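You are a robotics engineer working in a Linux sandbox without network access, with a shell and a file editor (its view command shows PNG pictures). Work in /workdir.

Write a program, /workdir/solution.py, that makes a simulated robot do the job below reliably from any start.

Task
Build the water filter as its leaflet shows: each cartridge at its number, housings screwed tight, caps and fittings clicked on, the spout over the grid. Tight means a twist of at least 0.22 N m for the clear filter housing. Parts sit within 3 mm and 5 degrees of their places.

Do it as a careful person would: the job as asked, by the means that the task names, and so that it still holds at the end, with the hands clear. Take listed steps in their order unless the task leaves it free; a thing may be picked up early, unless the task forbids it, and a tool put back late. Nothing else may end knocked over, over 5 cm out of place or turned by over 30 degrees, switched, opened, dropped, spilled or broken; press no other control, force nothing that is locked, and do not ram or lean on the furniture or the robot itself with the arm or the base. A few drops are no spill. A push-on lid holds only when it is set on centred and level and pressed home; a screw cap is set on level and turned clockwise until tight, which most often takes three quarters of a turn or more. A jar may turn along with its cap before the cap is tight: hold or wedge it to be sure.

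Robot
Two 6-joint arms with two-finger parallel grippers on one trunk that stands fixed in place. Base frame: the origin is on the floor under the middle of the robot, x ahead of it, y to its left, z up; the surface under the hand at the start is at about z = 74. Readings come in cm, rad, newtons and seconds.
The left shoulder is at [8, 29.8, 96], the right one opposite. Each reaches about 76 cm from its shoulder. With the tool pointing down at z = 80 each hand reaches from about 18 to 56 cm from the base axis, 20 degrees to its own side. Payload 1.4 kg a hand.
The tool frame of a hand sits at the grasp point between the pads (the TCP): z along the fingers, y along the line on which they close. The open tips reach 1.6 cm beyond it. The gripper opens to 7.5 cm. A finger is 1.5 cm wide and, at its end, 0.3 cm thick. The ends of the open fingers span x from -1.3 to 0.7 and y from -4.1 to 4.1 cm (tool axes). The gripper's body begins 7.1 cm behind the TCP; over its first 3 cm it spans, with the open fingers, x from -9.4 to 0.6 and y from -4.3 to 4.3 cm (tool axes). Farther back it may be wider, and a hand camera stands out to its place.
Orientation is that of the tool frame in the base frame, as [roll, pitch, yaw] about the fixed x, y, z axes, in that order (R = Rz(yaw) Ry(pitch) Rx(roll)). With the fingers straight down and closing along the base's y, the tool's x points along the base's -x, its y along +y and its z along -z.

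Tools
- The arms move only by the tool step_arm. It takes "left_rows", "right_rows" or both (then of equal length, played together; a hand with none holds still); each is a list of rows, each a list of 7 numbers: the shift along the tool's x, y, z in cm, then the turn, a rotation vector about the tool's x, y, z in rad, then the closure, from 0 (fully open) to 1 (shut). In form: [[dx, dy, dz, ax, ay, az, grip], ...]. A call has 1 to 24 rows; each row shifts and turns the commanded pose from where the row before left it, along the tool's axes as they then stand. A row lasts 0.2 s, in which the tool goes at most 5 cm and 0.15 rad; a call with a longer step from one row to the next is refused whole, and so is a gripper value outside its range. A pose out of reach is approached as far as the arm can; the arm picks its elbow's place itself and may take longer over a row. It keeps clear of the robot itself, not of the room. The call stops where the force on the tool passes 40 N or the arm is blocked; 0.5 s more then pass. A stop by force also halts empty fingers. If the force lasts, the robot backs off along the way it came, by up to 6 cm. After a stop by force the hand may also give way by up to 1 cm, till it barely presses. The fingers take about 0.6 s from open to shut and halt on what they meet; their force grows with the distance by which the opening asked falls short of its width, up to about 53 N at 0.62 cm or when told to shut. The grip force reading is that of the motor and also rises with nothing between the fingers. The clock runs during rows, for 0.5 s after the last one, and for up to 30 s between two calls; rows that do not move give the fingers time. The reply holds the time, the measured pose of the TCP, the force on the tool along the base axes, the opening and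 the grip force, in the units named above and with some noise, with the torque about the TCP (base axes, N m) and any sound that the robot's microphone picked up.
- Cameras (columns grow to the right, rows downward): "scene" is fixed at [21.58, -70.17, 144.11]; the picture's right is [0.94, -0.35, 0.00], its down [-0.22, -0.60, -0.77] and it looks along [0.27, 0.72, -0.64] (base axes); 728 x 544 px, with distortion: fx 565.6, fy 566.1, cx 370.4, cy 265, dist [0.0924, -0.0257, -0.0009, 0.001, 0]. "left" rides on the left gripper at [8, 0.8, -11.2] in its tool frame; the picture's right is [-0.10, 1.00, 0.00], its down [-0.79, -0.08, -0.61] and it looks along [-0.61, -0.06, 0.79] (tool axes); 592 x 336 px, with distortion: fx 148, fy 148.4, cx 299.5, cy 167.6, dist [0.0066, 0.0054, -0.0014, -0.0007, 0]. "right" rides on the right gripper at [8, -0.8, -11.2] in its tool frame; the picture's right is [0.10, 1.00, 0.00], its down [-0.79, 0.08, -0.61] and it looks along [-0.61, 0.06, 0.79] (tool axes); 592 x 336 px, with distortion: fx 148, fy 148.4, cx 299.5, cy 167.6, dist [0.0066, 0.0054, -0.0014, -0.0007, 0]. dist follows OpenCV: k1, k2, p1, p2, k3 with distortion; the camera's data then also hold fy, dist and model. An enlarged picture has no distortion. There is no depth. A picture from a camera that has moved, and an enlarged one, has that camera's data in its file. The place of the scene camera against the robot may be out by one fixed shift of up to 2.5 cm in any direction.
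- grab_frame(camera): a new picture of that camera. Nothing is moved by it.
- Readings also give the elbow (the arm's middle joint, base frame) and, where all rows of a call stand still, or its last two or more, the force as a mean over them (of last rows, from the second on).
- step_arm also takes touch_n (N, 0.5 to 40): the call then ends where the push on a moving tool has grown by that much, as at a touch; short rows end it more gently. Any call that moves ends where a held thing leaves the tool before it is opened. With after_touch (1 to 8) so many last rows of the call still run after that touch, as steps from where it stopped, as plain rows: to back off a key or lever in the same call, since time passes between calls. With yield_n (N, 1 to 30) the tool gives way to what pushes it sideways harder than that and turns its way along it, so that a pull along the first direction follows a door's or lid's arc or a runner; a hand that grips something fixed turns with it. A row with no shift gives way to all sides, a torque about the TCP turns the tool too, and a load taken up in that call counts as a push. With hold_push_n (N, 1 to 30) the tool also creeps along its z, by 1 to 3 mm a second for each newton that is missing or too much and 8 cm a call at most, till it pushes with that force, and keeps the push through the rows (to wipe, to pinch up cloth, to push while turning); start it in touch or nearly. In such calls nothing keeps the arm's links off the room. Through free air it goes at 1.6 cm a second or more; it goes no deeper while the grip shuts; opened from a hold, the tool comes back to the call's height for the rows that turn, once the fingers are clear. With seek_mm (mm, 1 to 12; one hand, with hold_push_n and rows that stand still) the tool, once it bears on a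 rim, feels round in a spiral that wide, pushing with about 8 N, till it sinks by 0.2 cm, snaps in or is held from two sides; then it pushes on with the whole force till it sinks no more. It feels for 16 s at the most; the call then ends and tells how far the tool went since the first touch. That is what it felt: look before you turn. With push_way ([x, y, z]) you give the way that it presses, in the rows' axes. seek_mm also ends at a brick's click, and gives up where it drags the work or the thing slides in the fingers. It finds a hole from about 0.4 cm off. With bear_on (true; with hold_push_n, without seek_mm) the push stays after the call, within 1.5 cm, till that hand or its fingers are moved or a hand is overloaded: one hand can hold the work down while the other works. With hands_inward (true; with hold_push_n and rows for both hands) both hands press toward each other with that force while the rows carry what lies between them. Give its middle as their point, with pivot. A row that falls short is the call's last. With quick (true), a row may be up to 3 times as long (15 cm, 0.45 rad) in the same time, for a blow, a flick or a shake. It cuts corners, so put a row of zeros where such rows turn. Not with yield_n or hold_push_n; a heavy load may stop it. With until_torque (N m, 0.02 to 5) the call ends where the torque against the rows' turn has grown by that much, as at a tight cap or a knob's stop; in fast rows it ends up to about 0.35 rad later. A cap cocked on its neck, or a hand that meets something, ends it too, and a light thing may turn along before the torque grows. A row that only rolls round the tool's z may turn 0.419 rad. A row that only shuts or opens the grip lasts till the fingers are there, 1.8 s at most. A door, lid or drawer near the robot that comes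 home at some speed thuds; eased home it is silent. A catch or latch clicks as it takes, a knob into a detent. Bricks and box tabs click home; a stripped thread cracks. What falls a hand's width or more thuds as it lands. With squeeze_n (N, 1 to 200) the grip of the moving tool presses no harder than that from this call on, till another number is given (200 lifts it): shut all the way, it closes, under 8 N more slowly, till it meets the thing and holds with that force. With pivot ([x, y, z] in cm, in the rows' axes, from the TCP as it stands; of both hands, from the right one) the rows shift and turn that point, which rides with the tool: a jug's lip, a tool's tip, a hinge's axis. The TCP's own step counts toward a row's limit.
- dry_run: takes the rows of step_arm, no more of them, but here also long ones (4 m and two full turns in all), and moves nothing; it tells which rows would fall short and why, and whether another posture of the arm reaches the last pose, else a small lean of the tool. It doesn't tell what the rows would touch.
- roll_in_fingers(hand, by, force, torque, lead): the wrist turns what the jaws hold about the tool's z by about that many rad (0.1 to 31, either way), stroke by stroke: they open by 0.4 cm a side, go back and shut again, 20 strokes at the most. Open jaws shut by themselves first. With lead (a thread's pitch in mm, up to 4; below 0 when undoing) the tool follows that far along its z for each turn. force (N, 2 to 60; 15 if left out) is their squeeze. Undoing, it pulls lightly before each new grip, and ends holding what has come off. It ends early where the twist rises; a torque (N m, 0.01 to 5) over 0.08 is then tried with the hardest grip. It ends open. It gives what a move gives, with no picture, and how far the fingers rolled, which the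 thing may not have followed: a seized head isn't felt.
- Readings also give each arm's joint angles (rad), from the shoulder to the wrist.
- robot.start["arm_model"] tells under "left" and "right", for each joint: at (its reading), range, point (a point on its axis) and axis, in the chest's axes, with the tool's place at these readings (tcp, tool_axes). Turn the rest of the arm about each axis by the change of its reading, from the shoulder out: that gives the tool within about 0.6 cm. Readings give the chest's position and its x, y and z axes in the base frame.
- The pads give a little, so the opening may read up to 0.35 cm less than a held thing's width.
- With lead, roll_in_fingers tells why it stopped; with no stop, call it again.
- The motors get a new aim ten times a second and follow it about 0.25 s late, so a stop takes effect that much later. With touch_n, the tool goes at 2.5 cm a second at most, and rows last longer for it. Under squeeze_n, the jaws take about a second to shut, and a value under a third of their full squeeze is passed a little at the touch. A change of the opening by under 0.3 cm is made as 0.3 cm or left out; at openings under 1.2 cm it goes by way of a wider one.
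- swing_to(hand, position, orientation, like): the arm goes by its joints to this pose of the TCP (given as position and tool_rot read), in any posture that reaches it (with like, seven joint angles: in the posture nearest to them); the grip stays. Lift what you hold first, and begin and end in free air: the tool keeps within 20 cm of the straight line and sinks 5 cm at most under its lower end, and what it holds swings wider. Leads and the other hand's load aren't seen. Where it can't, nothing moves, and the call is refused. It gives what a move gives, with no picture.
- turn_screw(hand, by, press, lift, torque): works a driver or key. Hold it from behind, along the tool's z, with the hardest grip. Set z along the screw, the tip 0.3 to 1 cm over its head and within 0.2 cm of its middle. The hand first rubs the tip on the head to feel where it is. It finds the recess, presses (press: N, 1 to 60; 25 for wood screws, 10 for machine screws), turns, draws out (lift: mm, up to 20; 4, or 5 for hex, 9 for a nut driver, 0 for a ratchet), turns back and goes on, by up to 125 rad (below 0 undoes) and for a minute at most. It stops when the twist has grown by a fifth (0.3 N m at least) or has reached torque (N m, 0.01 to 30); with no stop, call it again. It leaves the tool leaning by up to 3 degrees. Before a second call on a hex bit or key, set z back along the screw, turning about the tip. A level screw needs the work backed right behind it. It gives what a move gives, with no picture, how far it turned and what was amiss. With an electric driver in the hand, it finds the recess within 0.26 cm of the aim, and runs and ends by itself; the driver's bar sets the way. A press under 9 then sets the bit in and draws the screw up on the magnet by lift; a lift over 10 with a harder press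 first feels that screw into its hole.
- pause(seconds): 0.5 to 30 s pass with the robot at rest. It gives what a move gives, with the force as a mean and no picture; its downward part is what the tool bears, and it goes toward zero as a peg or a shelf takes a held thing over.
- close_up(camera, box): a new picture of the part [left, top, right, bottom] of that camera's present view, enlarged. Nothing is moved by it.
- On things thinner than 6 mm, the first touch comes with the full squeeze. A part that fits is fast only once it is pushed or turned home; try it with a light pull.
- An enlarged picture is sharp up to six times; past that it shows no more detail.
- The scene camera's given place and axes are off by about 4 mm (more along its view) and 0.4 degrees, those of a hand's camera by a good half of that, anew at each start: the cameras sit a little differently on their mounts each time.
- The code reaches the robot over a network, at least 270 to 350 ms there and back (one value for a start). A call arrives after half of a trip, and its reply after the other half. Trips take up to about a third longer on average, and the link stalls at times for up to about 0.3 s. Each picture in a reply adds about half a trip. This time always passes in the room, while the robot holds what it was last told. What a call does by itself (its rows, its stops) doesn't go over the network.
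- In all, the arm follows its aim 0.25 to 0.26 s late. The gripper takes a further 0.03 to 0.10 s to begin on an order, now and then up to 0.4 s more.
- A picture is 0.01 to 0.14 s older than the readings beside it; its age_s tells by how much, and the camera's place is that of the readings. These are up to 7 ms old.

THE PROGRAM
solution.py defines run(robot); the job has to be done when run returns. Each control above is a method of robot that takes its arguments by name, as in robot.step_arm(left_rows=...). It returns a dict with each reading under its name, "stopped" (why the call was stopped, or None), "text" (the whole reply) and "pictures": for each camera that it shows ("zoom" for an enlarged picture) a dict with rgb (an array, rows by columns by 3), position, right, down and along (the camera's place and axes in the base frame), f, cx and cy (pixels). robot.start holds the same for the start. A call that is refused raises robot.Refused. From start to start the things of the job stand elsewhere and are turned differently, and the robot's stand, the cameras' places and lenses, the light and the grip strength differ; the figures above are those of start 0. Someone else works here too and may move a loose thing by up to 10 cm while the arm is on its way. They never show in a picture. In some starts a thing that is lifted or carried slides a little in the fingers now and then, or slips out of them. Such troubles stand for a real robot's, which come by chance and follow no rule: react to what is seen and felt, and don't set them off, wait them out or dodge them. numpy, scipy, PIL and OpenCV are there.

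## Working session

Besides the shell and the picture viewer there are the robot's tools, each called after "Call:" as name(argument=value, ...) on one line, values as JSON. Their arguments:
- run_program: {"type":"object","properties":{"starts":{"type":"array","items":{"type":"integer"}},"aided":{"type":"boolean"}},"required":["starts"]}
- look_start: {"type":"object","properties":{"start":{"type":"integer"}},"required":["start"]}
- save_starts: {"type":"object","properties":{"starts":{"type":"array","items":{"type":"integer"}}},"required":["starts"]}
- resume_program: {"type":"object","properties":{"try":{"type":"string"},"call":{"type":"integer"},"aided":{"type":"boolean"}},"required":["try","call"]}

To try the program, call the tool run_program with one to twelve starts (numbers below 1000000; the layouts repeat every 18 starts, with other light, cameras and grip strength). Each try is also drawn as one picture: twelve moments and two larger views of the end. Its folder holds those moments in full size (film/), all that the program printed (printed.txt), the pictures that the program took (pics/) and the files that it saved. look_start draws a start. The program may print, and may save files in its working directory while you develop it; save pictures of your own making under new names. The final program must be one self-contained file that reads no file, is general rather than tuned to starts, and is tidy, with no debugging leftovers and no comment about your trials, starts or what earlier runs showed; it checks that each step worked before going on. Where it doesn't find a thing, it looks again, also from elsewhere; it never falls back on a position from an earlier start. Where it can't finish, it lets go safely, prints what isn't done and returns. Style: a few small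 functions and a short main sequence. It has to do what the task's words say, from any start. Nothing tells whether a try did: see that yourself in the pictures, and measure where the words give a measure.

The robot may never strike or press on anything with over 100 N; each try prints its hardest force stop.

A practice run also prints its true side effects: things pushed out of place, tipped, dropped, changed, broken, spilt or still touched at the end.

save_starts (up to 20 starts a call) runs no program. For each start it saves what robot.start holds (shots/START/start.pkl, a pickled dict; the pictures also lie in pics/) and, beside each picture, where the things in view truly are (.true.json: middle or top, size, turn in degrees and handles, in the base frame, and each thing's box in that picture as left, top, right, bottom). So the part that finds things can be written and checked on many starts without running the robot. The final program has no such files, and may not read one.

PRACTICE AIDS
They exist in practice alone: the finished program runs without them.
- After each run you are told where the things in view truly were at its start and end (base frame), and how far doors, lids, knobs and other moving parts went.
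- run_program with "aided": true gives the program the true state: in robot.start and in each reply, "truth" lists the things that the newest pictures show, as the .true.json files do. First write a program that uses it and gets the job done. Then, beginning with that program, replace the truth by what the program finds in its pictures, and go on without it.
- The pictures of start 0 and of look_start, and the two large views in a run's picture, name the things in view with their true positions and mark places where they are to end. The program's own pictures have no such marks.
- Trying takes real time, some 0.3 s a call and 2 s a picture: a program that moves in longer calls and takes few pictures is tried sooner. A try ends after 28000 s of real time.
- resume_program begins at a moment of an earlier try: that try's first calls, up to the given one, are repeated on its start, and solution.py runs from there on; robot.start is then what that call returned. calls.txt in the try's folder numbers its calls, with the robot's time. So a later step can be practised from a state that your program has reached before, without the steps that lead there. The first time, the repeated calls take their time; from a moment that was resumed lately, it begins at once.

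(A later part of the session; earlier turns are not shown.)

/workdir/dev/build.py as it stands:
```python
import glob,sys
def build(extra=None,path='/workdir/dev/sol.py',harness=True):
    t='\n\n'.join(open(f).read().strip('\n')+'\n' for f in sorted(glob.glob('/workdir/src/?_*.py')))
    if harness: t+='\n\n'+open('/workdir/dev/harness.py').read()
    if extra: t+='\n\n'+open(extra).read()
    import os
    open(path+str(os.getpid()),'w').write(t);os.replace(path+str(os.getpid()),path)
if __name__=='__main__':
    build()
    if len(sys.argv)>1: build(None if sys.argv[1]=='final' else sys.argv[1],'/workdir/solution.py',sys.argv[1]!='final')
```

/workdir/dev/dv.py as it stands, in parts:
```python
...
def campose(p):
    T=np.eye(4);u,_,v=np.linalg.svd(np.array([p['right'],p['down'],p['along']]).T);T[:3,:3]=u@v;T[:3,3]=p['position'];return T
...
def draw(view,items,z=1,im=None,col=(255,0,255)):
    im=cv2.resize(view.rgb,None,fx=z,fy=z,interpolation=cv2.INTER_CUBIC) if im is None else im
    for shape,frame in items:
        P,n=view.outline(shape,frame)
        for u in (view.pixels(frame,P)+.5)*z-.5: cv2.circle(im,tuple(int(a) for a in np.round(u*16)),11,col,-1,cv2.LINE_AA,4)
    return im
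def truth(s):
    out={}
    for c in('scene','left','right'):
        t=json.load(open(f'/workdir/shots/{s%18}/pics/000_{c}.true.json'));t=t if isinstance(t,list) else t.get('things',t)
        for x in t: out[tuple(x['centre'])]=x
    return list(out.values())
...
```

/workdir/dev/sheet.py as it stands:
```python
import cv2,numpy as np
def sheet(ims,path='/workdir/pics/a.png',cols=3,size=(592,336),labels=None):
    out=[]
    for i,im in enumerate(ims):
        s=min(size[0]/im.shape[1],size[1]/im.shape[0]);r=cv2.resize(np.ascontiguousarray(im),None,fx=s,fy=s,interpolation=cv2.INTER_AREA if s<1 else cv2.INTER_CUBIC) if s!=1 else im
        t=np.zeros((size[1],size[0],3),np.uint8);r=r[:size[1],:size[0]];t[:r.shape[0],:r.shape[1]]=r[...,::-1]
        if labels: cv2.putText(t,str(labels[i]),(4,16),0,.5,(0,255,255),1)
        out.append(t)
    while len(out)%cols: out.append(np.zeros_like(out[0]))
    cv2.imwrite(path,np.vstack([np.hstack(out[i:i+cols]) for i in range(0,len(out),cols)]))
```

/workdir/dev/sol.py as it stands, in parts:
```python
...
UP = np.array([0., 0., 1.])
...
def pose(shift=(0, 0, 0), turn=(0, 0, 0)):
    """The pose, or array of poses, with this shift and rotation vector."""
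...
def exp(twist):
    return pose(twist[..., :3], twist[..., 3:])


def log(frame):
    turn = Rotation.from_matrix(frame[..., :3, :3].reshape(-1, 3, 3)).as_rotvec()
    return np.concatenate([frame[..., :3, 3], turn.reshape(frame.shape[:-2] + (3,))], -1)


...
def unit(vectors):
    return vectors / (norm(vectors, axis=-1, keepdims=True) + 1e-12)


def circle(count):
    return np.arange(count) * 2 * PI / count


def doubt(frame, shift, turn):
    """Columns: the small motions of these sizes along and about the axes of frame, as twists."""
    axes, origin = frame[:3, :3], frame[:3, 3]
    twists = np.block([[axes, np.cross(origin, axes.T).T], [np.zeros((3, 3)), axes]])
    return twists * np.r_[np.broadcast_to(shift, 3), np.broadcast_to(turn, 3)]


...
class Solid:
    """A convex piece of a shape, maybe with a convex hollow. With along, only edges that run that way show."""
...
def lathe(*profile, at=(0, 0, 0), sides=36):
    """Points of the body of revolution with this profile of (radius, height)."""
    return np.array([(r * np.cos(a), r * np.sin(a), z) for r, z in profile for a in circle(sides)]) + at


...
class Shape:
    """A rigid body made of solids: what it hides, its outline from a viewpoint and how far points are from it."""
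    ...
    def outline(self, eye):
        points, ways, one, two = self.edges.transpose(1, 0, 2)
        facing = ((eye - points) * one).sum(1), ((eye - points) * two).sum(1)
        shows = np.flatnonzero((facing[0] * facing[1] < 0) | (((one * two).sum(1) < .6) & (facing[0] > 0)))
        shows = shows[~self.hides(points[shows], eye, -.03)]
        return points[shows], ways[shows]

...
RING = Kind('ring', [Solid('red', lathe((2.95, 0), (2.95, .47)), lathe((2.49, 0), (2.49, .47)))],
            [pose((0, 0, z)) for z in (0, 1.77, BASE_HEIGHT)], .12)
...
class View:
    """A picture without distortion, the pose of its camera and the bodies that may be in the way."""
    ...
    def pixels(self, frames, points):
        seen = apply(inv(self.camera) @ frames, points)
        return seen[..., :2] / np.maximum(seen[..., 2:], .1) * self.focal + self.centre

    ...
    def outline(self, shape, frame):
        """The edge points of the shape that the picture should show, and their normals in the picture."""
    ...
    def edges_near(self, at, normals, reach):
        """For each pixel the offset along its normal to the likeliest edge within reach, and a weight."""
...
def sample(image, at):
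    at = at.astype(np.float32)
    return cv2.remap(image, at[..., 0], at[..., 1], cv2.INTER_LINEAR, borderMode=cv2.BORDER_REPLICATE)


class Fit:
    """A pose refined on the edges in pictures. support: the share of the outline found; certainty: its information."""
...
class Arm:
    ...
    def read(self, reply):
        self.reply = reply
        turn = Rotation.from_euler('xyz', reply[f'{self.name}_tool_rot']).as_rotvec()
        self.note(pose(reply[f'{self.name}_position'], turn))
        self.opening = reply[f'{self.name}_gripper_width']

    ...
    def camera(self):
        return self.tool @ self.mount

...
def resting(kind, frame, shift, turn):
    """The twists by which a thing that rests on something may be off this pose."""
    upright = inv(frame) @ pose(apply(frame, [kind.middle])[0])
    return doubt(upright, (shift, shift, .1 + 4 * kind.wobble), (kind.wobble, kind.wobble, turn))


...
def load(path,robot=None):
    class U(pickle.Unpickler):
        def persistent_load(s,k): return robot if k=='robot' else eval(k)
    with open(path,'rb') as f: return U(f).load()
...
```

View /workdir/pics/a1.png

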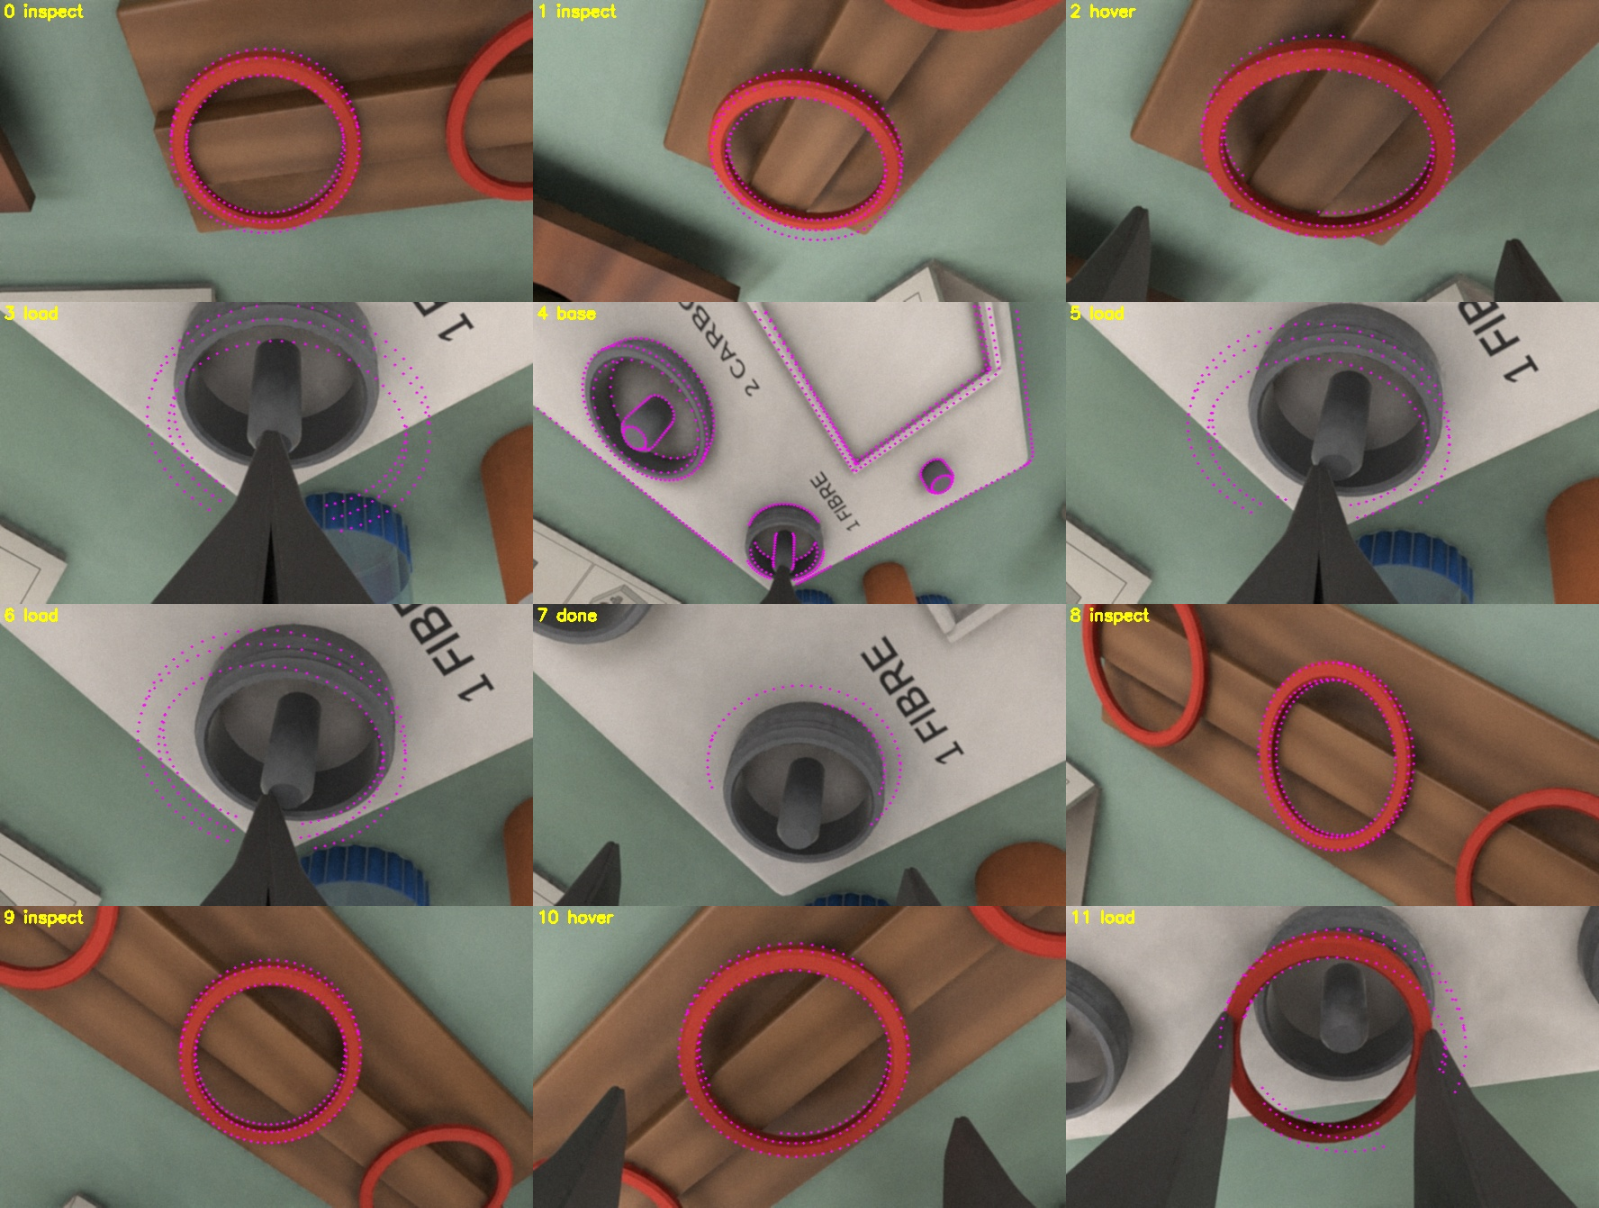

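View /workdir/pics/a.png

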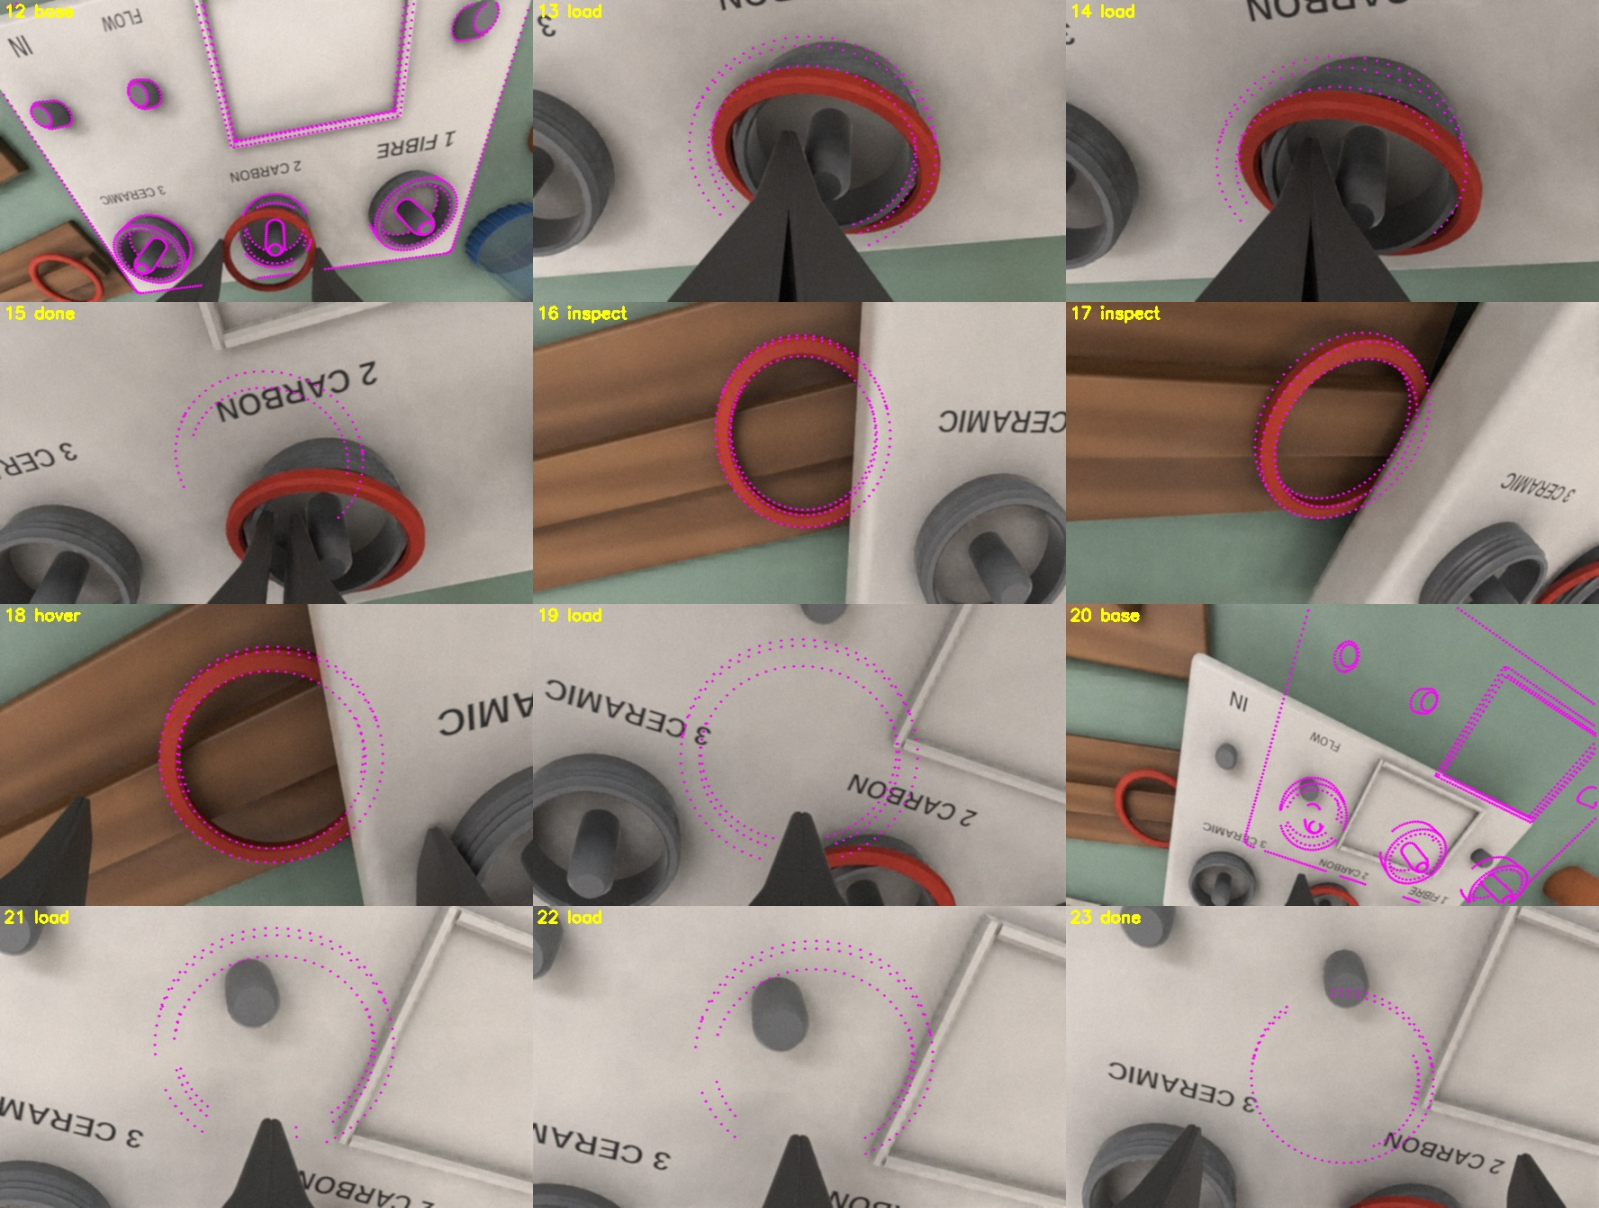

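View /workdir/start0/pics/000_scene.png

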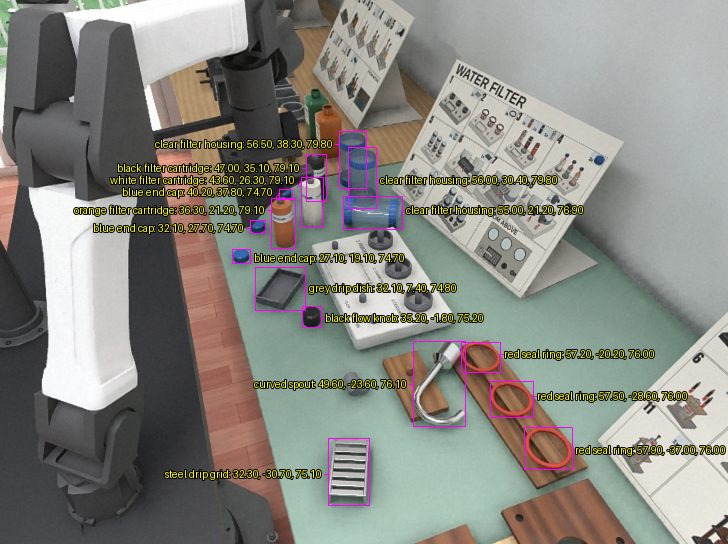

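```bash
cd /workdir; sed -n 75,140p runs/011_start17/calls.txt | cut -c1-200 | head -50; python - <<'E'
exec(open('/workdir/dev/dv.py').read())
for x in truth(17): print({k:v for k,v in x.items() if k not in('box',)})
E
cat dev/geo.py
```

```text
75 154.5 s step_arm
76 154.8 s close_up
77 156.6 s step_arm
78 158.9 s step_arm
79 159.2 s close_up
80 161.2 s step_arm
81 162.5 s step_arm
82 165.6 s step_arm
83 168.5 s step_arm
84 172.8 s step_arm
85 177.1 s step_arm
86 177.5 s close_up
87 178.2 s close_up
88 180.4 s step_arm
89 181.7 s step_arm
90 183.0 s step_arm
91 184.3 s step_arm
92 185.8 s step_arm
93 187.1 s step_arm
94 188.4 s step_arm
95 189.6 s step_arm
96 191.0 s step_arm
97 191.4 s close_up
98 193.9 s step_arm
99 194.3 s close_up
100 196.2 s step_arm
101 197.9 s step_arm
102 198.3 s close_up
103 202.2 s step_arm
104 202.7 s close_up
105 206.4 s step_arm
106 206.8 s close_up
107 208.8 s step_arm
108 213.9 s step_arm
109 214.3 s close_up
110 216.5 s step_arm
111 217.8 s step_arm
112 219.1 s step_arm
113 222.2 s step_arm
114 223.9 s step_arm
115 228.2 s step_arm
116 228.6 s close_up
117 229.3 s close_up
118 232.6 s step_arm
119 234.3 s step_arm
120 235.6 s step_arm
121 237.0 s step_arm
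122 238.6 s step_arm
123 239.9 s step_arm
124 241.2 s step_arm
{'name': 'red seal ring', 'centre': [51.3, -27.7, 76.0], 'size': [5.9, 5.9, 0.5], 'yaw': -84.0, 'tilt': 0, 'foot_top_z': [75.8, 76.3]}
{'name': 'white filter cartridge', 'centre': [30.6, 12.8, 79.1], 'size': [3.8, 3.7, 10.3], 'yaw': 62.0, 'tilt': 0, 'foot_top_z': [74.0, 84.3]}
{'name': 'red seal ring', 'centre': [52.3, -36.0, 76.0], 'size': [5.9, 5.9, 0.5], 'yaw': -84.0, 'tilt': 0, 'foot_top_z': [75.8, 76.3]}
{'name': 'black filter cartridge', 'centre': [47.6, 29.2, 79.1], 'size': [3.8, 3.7, 10.3], 'yaw': -127.0, 'tilt': 0, 'foot_top_z': [74.0, 84.3]}
{'name': 'red seal ring', 'centre': [53.2, -44.4, 76.0], 'size': [5.9, 5.9, 0.5], 'yaw': -84.0, 'tilt': 0, 'foot_top_z': [75.8, 76.3]}
{'name': 'orange filter cartridge', 'centre': [45.0, 11.4, 79.1], 'size': [3.8, 3.7, 10.3], 'yaw': -93.0, 'tilt': 0, 'foot_top_z': [74.0, 84.3]}
{'name': 'grey drip dish', 'centre': [24.6, -13.5, 74.8], 'size': [8.5, 5.5, 1.6], 'yaw': -80.0, 'tilt': 0, 'foot_top_z': [74.0, 75.6]}
{'name': 'steel drip grid', 'centre': [35.1, -46.0, 75.1], 'size': [7.7, 4.7, 2.3], 'yaw': -180.0, 'tilt': 0, 'foot_top_z': [74.0, 76.3]}
{'name': 'blue end cap', 'centre': [23.0, -2.9, 74.7], 'size': [3.0, 2.9, 1.4], 'yaw': 43.0, 'tilt': 0, 'foot_top_z': [74.0, 75.4]}
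{'name': 'clear filter housing', 'centre': [53.2, 10.8, 79.8], 'size': [5.8, 5.8, 11.6], 'yaw': -97.0, 'tilt': 0, 'foot_top_z': [74.0, 85.6]}
{'name': 'blue end cap', 'centre': [21.1, 10.8, 74.7], 'size': [3.0, 2.9, 1.4], 'yaw': 50.0, 'tilt': 0, 'foot_top_z': [74.0, 75.4]}
{'name': 'clear filter housing', 'centre': [62.7, 18.9, 79.8], 'size': [5.8, 5.8, 11.6], 'yaw': -98.0, 'tilt': 0, 'foot_top_z': [74.0, 85.6]}
{'name': 'blue end cap', 'centre': [25.9, 25.3, 74.7], 'size': [3.0, 2.9, 1.4], 'yaw': 37.0, 'tilt': 0, 'foot_top_z': [74.0, 75.4]}
{'name': 'clear filter housing', 'centre': [44.0, 18.8, 79.8], 'size': [5.8, 5.8, 11.6], 'yaw': -67.0, 'tilt': 0, 'foot_top_z': [74.0, 85.6]}
{'name': 'curved spout', 'centre': [34.1, -38.9, 75.8], 'size': [9.2, 3.3, 13.1], 'yaw': -113.0, 'tilt': 103, 'foot_top_z': [72.6, 79.1]}
{'name': 'black flow knob', 'centre': [26.6, -26.0, 75.2], 'size': [3.0, 2.9, 2.4], 'yaw': 154.0, 'tilt': 0, 'foot_top_z': [74.0, 76.4]}
exec(open('/workdir/dev/dv.py').read())
import eng0
SIDE={'left':1,'right':-1}
CAL=pickle.load(open('/workdir/dev/cal2.pkl','rb'))
def tube(centre,bend,r,angles):
    cuts=apply(centre@spin('z',angles),apply(pose((bend,0,0),(PI/2,0,0)),lathe((r,0),sides=12)))
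    return [(np.vstack([a,b]),None,unit(b.mean(0)-a.mean(0))) for a,b in zip(cuts,cuts[1:])]
M={}
M['cap']=(dict(r=1.5,h=1.4,h1=1.2,r2=1.3),['r'],lambda g:[(lathe((g['r'],0),(g['r'],g['h1']),(g['r2'],g['h'])),)])
M['knob']=(dict(r=1.47,h=2.4,h1=2.1,r2=1.1),['h'],lambda g:[(lathe((g['r'],0),(g['r'],g['h1']),(g['r2'],g['h'])),)])
M['cartridge']=(dict(r=1.87,h=9.4,h1=9.3,r2=1.8,nr=.6,n1=10.05,n2=.45,H=10.3),['H'],lambda g:[(lathe((g['r'],0),(g['r'],g['h1']),(g['r2'],g['h'])),),(lathe((g['nr'],g['h']),(g['nr'],g['n1']),(g['n2'],g['H']),sides=24),)])
M['elbow']=(dict(r=1.1,h1=2.7,r2=.75,h=3.1,b=.65,pz=2.1,pr=.6,pl=2.1,tr=.52,tl=2.4),['r'],lambda g:[(lathe((g['r'],0),(g['r'],g['h1']),(g['r2'],g['h'])),lathe((g['b'],0),(g['b'],1.4))),
   (apply(pose((0,0,g['pz']),(0,PI/2,0)),lathe((g['pr'],.5),(g['pr'],g['pl']),sides=24)),),(apply(pose((0,0,g['pz']),(0,PI/2,0)),lathe((g['tr'],g['pl']),(g['tr'],g['tl']),sides=24)),)])
M['dish']=(dict(l=8.5,w=5.5,h=1.6,t=.25,f=.2),['l'],lambda g:[(block(g['l'],g['w'],0,g['h']),block(g['l']-2*g['t'],g['w']-2*g['t'],g['f'],g['h']))])
M['grid']=(dict(l=7.7,w=4.7,h=2.3,t=.25,sw=.6,sp=1.18,st=.2,sh=2.3),['l'],lambda g:[(block(g['l'],g['t'],0,g['h'],(0,k*(g['w']-g['t'])/2,0)),) for k in(-1,1)]+[(block(g['sw'],g['w']-2*g['t'],g['sh']-g['st'],g['sh'],(k*g['sp'],0,0)),) for k in range(-3,4)])
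M['ring']=(dict(R=2.95,i=2.45,h=.5,h1=.35,R2=2.8),['R'],lambda g:[(lathe((g['R'],0),(g['R'],g['h1']),(g['R2'],g['h'])),lathe((g['i'],0),(g['i'],g['h'])))])
M['housing']=(dict(r=2.9,a=1.8,i=2.45,t=2.75,b0=9.1,b1=10.7,r2=2.9,d=2.0,d1=11.,H=11.6),['H'],lambda g:[(lathe((g['r'],0),(g['r'],g['a'])),lathe((g['i'],0),(g['i'],g['a']))),(lathe((g['r2'],g['b0']),(g['r2'],g['b1'])),lathe((g['t'],g['b0']),(g['t'],g['b1']))),
   (lathe((g['t'],g['a']),(g['t'],g['d1']),(g['d'],g['H'])),None,None,'clear')])
M['spout']=(dict(r=1.62,h=2.45,c=.7,ch=3.25,s=.48,z=9.,R=3.55,e=1.,b=.7),['r'],lambda g:[(lathe((g['r'],0),(g['r'],g['h']),(g['c'],g['ch'])),lathe((g['b'],0),(g['b'],1.4))),(lathe((g['s'],g['ch']),(g['s'],g['z']),sides=12),None,UP)]+tube(pose((g['R'],0,g['z']),(PI/2,0,0)),g['R'],g['s'],PI-np.linspace(0,PI,9))+[(lathe((g['s'],g['z']-g['e']),(g['s'],g['z']),sides=12,at=(2*g['R'],0,0)),None,UP)])
def shape(spec):
    out=[]
    for s in spec:
        x=Solid('clear' if len(s)>3 else 'grey',s[0],s[1] if len(s)>1 else None)
        if len(s)>2 and s[2] is not None: x.edges=x.edges[abs(x.edges[:,1]@s[2])>.9]
        out.append(x)
    return Shape(*out)
def old(spec):
    out=[]
    for s in spec:
        x=eng0.Solid(s[0],s[1] if len(s)>1 else None,True if len(s)<3 or s[2] is None else (lambda E:abs(E[:,1]@s[2])>.9))
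        if len(s)>3: x.planes=np.array([[0,0,1,1e3]])
        out.append(x)
    return out
def views(name,runs):
    for run,s in runs:
        L=pickle.load(open(f'/workdir/runs/{run}_start{s}/log.pkl','rb'))
        for i,v in enumerate(L['views']):
            if v['hand'] in SIDE and name in v['name']:
                h=v['hand'];q=inverse(SIDE[h],toolof(v['r'],h));T=forward(SIDE[h],q+sag(SIDE[h],q)+CAL[s][h][0])
                yield s,i,v,View(v['zoom'],T@CAL[s][h][1],[Body(FINGERS[k],T@pose((0,k*3.75,0))) for k in(-1,1)]+[Body(PALM,T)])
ELB={0:(40.6,-20.2),1:(31.5,5)}
if __name__=='__main__':
  ims=[]
  for name in sys.argv[1:]:
    g,fixed,build=M[name];S=shape(build(g));G=[];info=[]
    for s,i,v,V in views(name,[('005',0),('005',1)]):
        ray=V.camera[:3,:3]@np.r_[(V.size/2-V.centre)/V.focal,1];eye=V.camera[:3,3]
        if name=='elbow': t=dict(centre=eye+ray*(75.2-eye[2])/ray[2],tilt=90,yaw=0)
        else: t=min([t for t in truth(s) if name in t['name']],key=lambda t:norm(np.cross(unit(ray),t['centre']-eye)))
        if name!='elbow': t['centre']=apply(pose((.55,0,0),(0,0,.03)),[t['centre']])[0];t['yaw']+=1.7
        else: t['centre']=np.array({0:(41.5,-19.7,75.1),1:(31.5,5,75.1)}[s]) if 0 else t['centre']+[0,1,0]
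        if t['tilt']<10: c=[pose(t['centre'])@spin('z',np.radians(t['yaw'])+a)@pose(-S.middle) for a in([0,PI/2] if name in('dish','grid') else [0])];sp=(.5,.5,.15),(.01,.01,.03)
        else: c=[pose(t['centre'])@spin('z',a)@spin('x',k*PI/2)@(spin('z',-k*.2) if name=='elbow' else np.eye(4))@pose(-S.middle) for a in circle(16) for k in((1,) if name=='housing' else(1,-1))];sp=(.7,.7,.3),((.01,.01,.2) if name=='housing' else (.08,.08,.2))
        f=max((locate(V,S,F,doubt(inv(F)@pose(t['centre']),*sp)) for F in c),key=lambda f:f.found*f.support)
        if f.support>.25: G.append([inv(V.camera)@f.frame,[(v['zoom'],np.eye(4))]]);info.append((s,V,t,f.support))
    print(name,np.round([x[3] for x in info],2))
    g=eng0.refine(lambda g:old(build(g)),g,[k for k in g if k not in fixed],G,(6,5,4,4,3,3),crease=.85)
    S=shape(build(g));P=[apply(x[1].camera@y[0],[S.middle])[0] for x,y in zip(info,G)]
    print(' off truth',[(x[0],*np.round(p[:2]).astype(int).tolist(),(p-x[2]['centre']).round(2).tolist()) for p,x in zip(P,info)][:8],'\n depth ratio',np.median([norm(p-x[1].camera[:3,3])/norm(x[2]['centre']-x[1].camera[:3,3]) for p,x in zip(P,info)]).round(3))
    if name in('elbow','spout'): print(np.round(P,2).tolist());print(' rot',np.array([(x[1].camera@y[0])[2,:3] for x,y in zip(info,G)]).round(2).tolist())
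    for x,y in list(zip(info,G))[:8 if name!='ring' else 4]: ims.append(draw(x[1],[(S,x[1].camera@y[0])])[:,46:546])
  sheet(ims,cols=4,size=(500,335))
```

```bash
cd /workdir; python - <<'E'
import cv2,sys
sys.path.insert(0,'dev');from sheet import sheet
d='runs/011_start17/pics/'
sheet([cv2.imread(d+f'{n}_zoom.png')[...,::-1] for n in('093','096','098','137')],cols=2,size=(800,454))
E
```

```text
(no output)
```

View /workdir/pics/a.png

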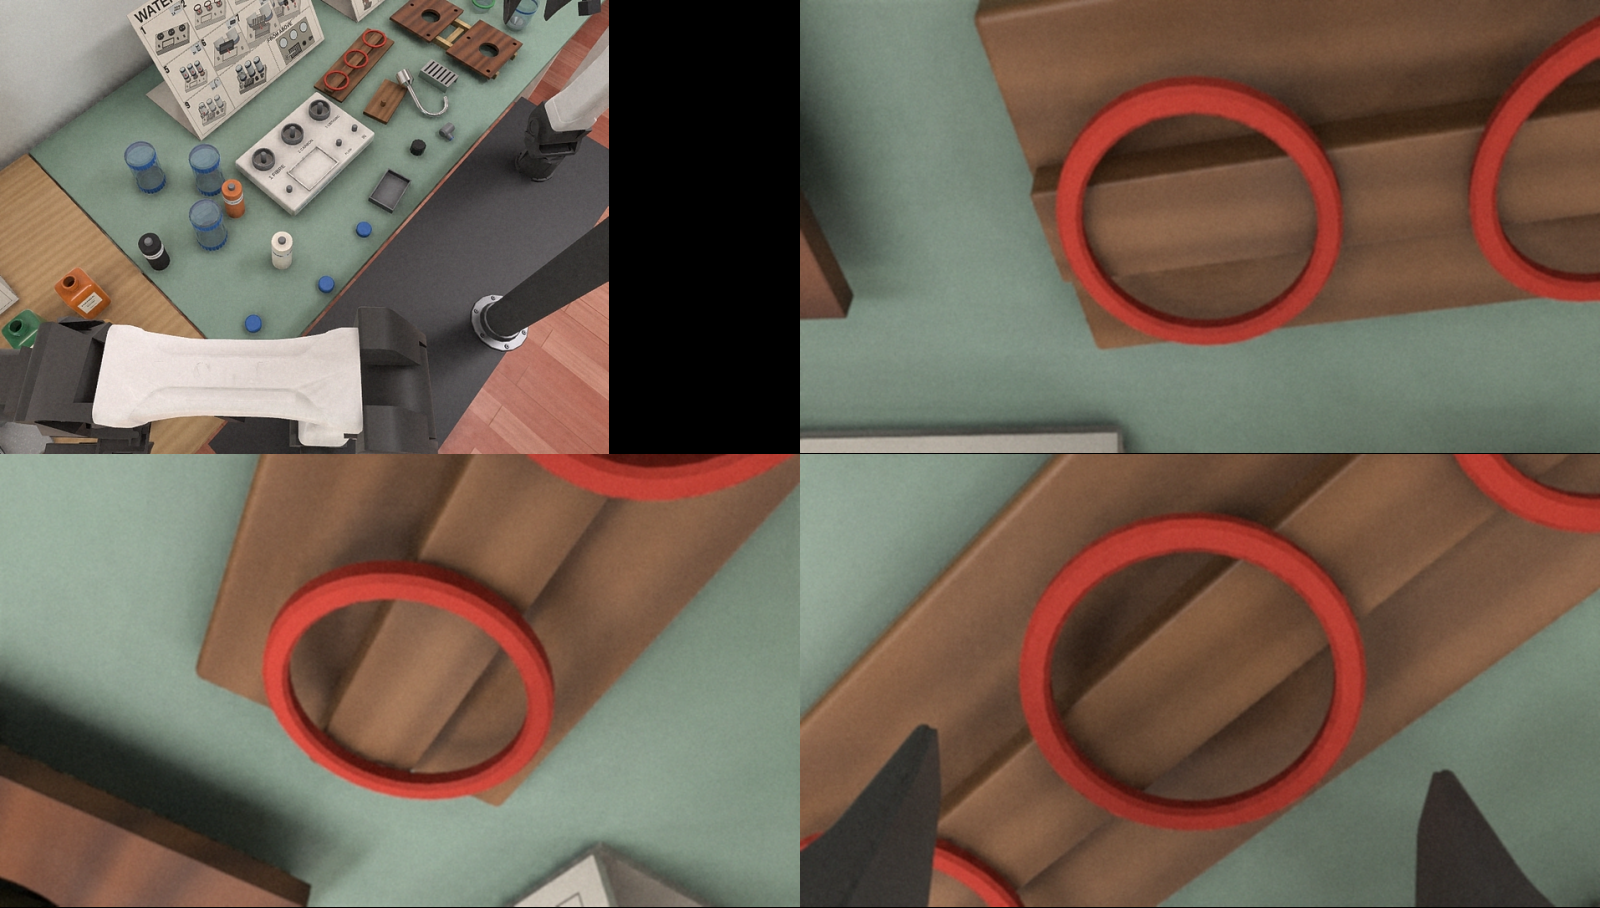

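```bash
cd /workdir; cat > /tmp/r1.py <<'E'
exec(open('/workdir/dev/dv.py').read())
d='/workdir/runs/011_start17/pics/'
ims=[];D=[]
for n in('096','098','102','131','133','137'):
    p=json.load(open(d+n+'_zoom.json'));p['rgb']=cv2.imread(d+n+'_zoom.png')[...,::-1].copy()
    v=View(p,campose(p));t=v.tints
    # subpixel silhouettes from linear redness
    x=cv2.GaussianBlur(v.rgb.astype(np.float32),(0,0),.6);red=np.log(x[...,0]+6)-np.log(x[...,1]+6)
    m=(red>.75).astype(np.uint8);cs,h=cv2.findContours(m,cv2.RETR_CCOMP,cv2.CHAIN_APPROX_NONE)
    i=max((i for i in range(len(cs)) if h[0][i][3]>=0),key=lambda i:len(cs[i]));inner=cs[i][:,0].astype(float);outer=cs[h[0][i][3]][:,0].astype(float)
    pts=[]
    for c in(outer,inner):
        c=ndimage.gaussian_filter1d(c,3,axis=0,mode='wrap');nr=unit(np.roll(c,2,0)-np.roll(c,-2,0))[:,::-1]*(1,-1);c=c[::4];nr=nr[::4]
        s=np.arange(-5,5.1,.25);L=sample(v.rgb.astype(np.float32),c[:,None]+nr[:,None]*s[:,None]);L=L[...,1]/255
        L=sample(v.rgb.astype(np.float32),c[:,None]+nr[:,None]*s[:,None]);a,b=L[:,:4].mean(1),L[:,-4:].mean(1)
        u=((L-a[:,None])*(b-a)[:,None]).sum(2)/((b-a)**2).sum(1)[:,None];off=5-(u.mean(1)*10.25-.125)
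        pts.append((c+nr*off[:,None]-v.centre)/v.focal)
    D.append((v,pts))
def sd(F,q,R,h,inner):
    eye=inv(F)[:3,3];ray=np.c_[q,np.ones(len(q))]@F[:3,:3]
    a=eye+ray*((0-eye[2])/ray[:,2:]);b=eye+ray*((h-eye[2])/ray[:,2:]);a=a[:,:2];b=b[:,:2]
    if inner: return np.maximum(norm(a,axis=1),norm(b,axis=1))-R
    t=np.clip(-(a*(b-a)).sum(1)/((b-a)**2).sum(1),0,1);return norm(a+t[:,None]*(b-a),axis=1)-R
F0=[]
for v,pts in D:
    c=np.r_[pts[0].mean(0),1];ray=v.camera[:3,:3]@c;eye=v.camera[:3,3];F0.append(inv(v.camera)@pose(eye+ray*(76-eye[2])/ray[2]))
def res(x):
    out=[]
    for k,(v,pts) in enumerate(D):
        F=F0[k]@exp(np.r_[x[2+5*k:7+5*k],0]);out+=[sd(F,pts[0],2.95,x[1],0),sd(F,pts[1],x[0],x[1],1)]
    return np.concatenate(out)
r=least_squares(res,np.r_[2.49,.47,np.zeros(30)],loss='soft_l1',f_scale=.01);print(r.x[:2],np.median(abs(r.fun)))
S=Shape(Solid('red',lathe((2.95,0),(2.95,r.x[1])),lathe((r.x[0],0),(r.x[0],r.x[1]))))
for k,(v,pts) in enumerate(D):
    F=v.camera@F0[k]@exp(np.r_[r.x[2+5*k:7+5*k],0]);print(F[:3,3],F[:3,2],v.focal);ims.append(draw(v,[(S,F)],2)[:,200:1000])
sheet(ims,cols=3,size=(533,447))
E
python /tmp/r1.py
```

```text
[2.524 0.385] 0.013831364035887361
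[ 53.689 -45.393  75.408] [0.011 0.062 0.998] 686.1
[ 53.067 -45.327  75.936] [0.02  0.052 0.998] 692.4
[ 53.148 -45.143  75.32 ] [0.021 0.05  0.999] 802.6
[ 52.986 -36.534  76.026] [-0.016  0.054  0.998] 611.7
[ 52.935 -36.392  75.234] [-0.017  0.046  0.999] 646.3
[ 52.126 -36.596  75.033] [0.025 0.043 0.999] 754.3
```

View /workdir/pics/a.png

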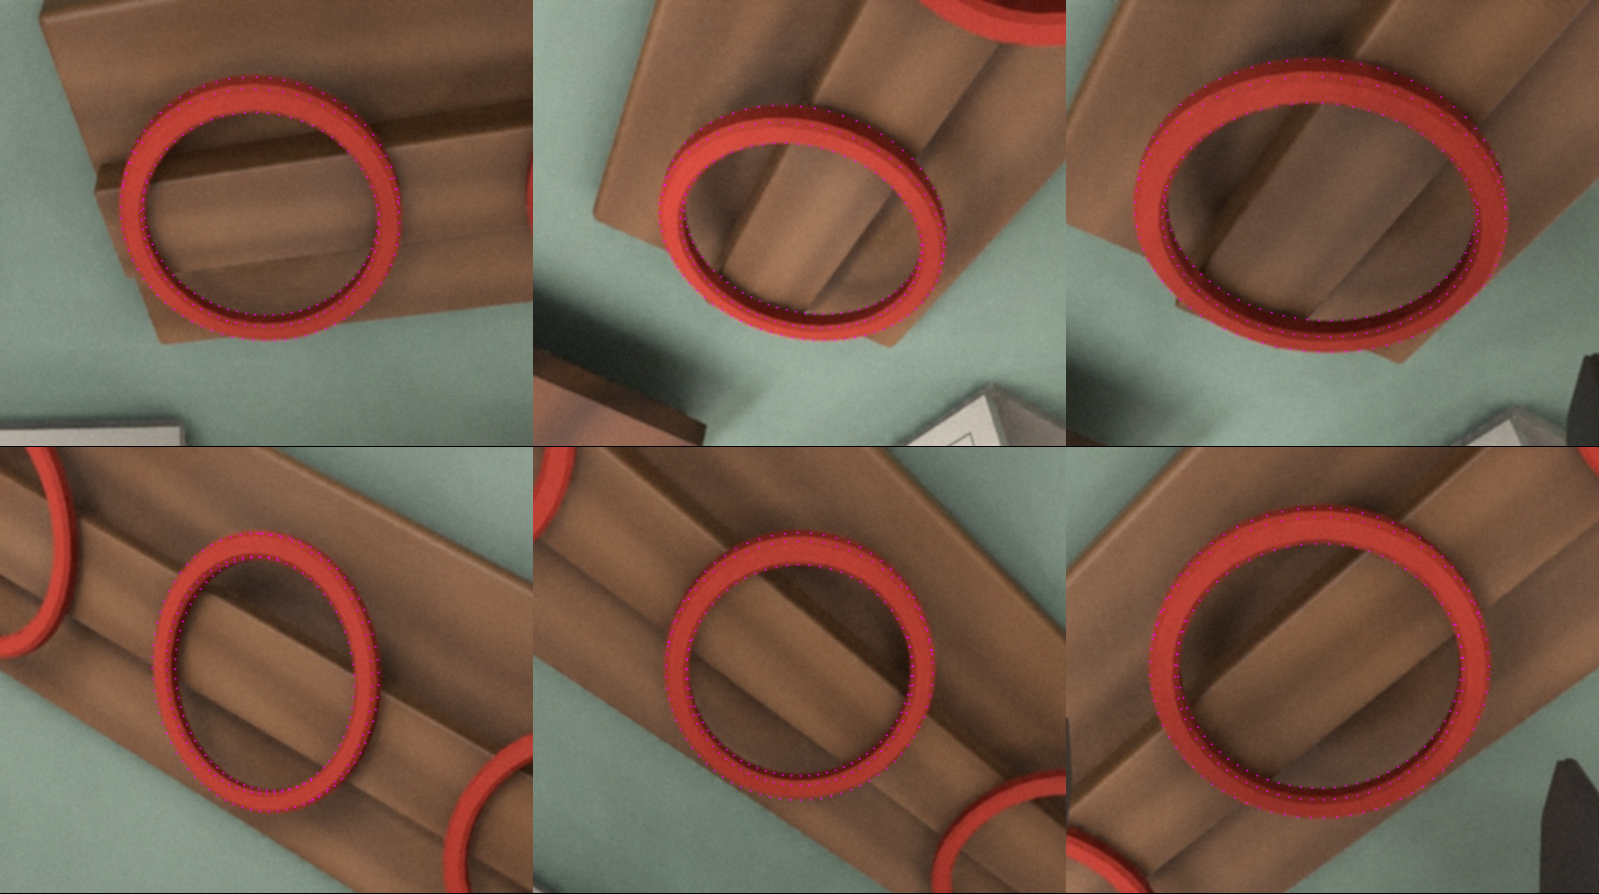

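```bash
cd /workdir; cat >> /tmp/r1.py <<'E'
ims=[]
for k,(v,pts) in enumerate(D):
    F=v.camera@F0[k]@exp(np.r_[r.x[2+5*k:7+5*k],0])
    f=Fit([v],RING,F,F,resting(RING,F,.25,.03));P,n=v.outline(RING,F);at=v.pixels(F,P);o,w=v.edges_near(at,n,4)
    print(k,round(f.support,2),log(inv(F)@f.frame),len(P));im=cv2.resize(v.rgb,None,fx=2,fy=2,interpolation=cv2.INTER_CUBIC)
    for u,a,b in zip(at,at+n*o[:,None],w): cv2.circle(im,tuple(int(x) for x in (a+.5)*2),2,(0,int(255*b),255),-1);cv2.circle(im,tuple(int(x) for x in (u+.5)*2),1,(255,255,0),-1)
    ims.append(im[:,200:1000])
sheet(ims[:3],cols=2,size=(800,670))
E
python /tmp/r1.py | tail -6
```

```text
0 0.58 [ 0.033  0.006 -0.08  -0.005 -0.038 -0.007] 219
1 0.56 [-0.031  0.071  0.012  0.025  0.01   0.01 ] 219
2 0.52 [-0.03   0.049  0.072 -0.01  -0.005  0.001] 218
3 0.61 [-0.075  0.045  0.002  0.023 -0.006 -0.011] 221
4 0.6 [ 0.061  0.049 -0.286  0.03  -0.047 -0.004] 221
5 0.51 [-0.023 -0.007 -0.028  0.031 -0.005 -0.005] 220
```

View /workdir/pics/a.png

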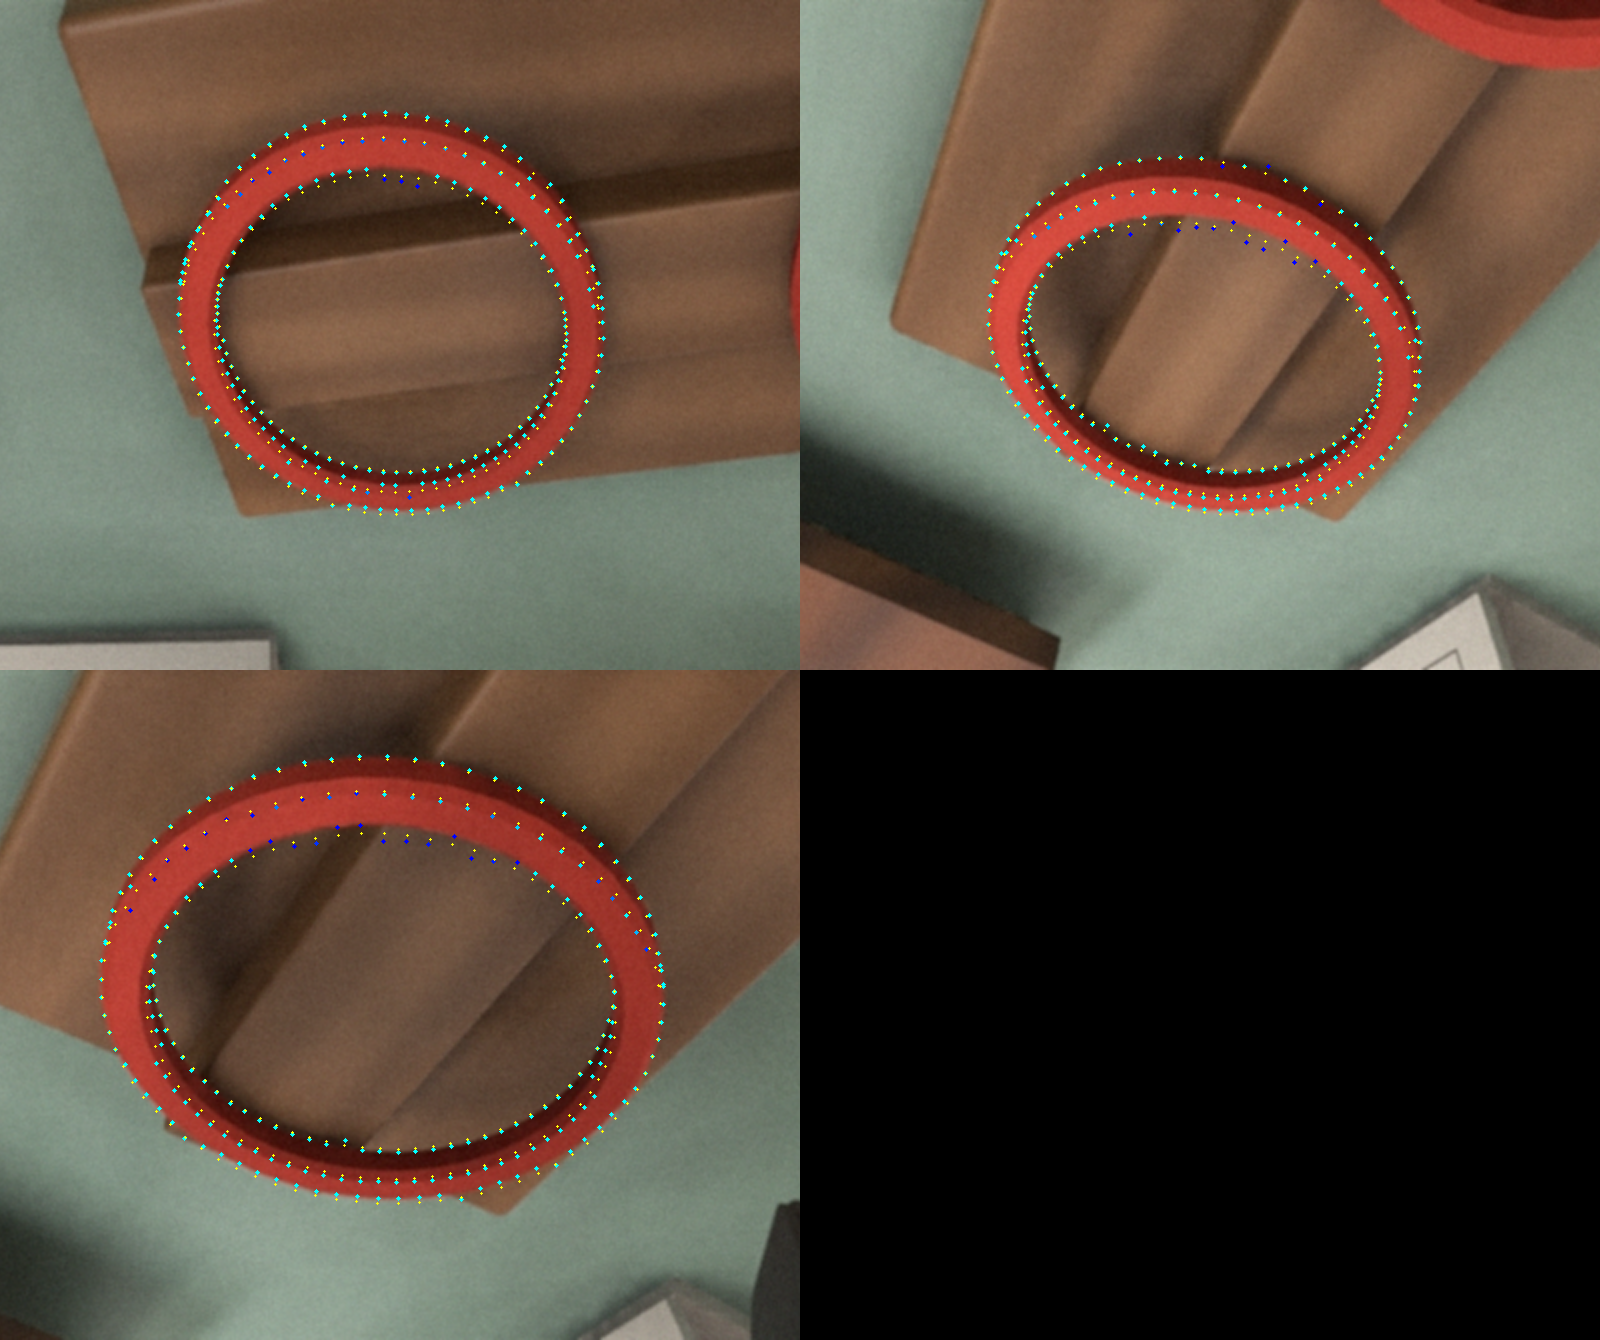

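```bash
cd /workdir; cat > /tmp/r2.py <<'E'
exec(open('/workdir/dev/dv.py').read())
class Torus(Shape):
    def __init__(s,R,r): s.R,s.r=R,r
    def outline(self,eye):
        out=np.c_[np.cos(circle(72)),np.sin(circle(72)),np.zeros(72)];core=self.R*out+.23*UP;ways=np.cross(UP,out)
        side=self.r*unit(np.cross(ways,eye-core));return np.vstack([core+side,core-side]),np.vstack([ways,ways])
d='/workdir/runs/011_start17/pics/';V=[]
for n in('096','098','102','131','133','137'):
    p=json.load(open(d+n+'_zoom.json'));p['rgb']=cv2.imread(d+n+'_zoom.png')[...,::-1].copy();V.append(View(p,campose(p)))
C=[[53.689,-45.393,75.408],[53.067,-45.327,75.936],[53.148,-45.143,75.32],[52.986,-36.534,76.026],[52.935,-36.392,75.234],[52.126,-36.596,75.033]]
for r in(.22,.24,.25,.26,.28):
    S=Torus(2.95-r,r);fs=[Fit([v],S,pose(c,(-.05,0,0)),pose(c,(-.05,0,0)),doubt(np.eye(4),.5,.1)) for v,c in zip(V,C)]
    print(r,np.round([f.support for f in fs],2))
    if r==.25:
        F=fs;S0=S
        for f in fs: print(f.frame[:3,3],f.frame[:3,2])
sheet([draw(v,[(S0,f.frame)],2)[:,200:1000] for v,f in zip(V,F)][1:3],cols=2,size=(800,670))
E
python /tmp/r2.py
```

```text
0.22 [0.75 0.65 0.65 0.84 0.81 0.78]
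0.24 [0.76 0.55 0.54 0.87 0.81 0.8 ]
0.25 [0.72 0.57 0.53 0.81 0.73 0.78]
[ 53.526 -45.346  75.697] [0.037 0.062 0.997]
[ 53.004 -45.155  76.102] [0.022 0.051 0.998]
[ 53.11  -45.065  75.426] [0.02  0.05  0.999]
[ 52.86  -36.373  76.331] [0.01  0.047 0.999]
[ 52.83  -36.487  75.515] [0.001 0.067 0.998]
[ 52.058 -36.531  75.232] [0.025 0.045 0.999]
0.26 [0.73 0.42 0.39 0.77 0.73 0.72]
0.28 [0.74 0.88 0.87 0.83 0.73 0.75]
```

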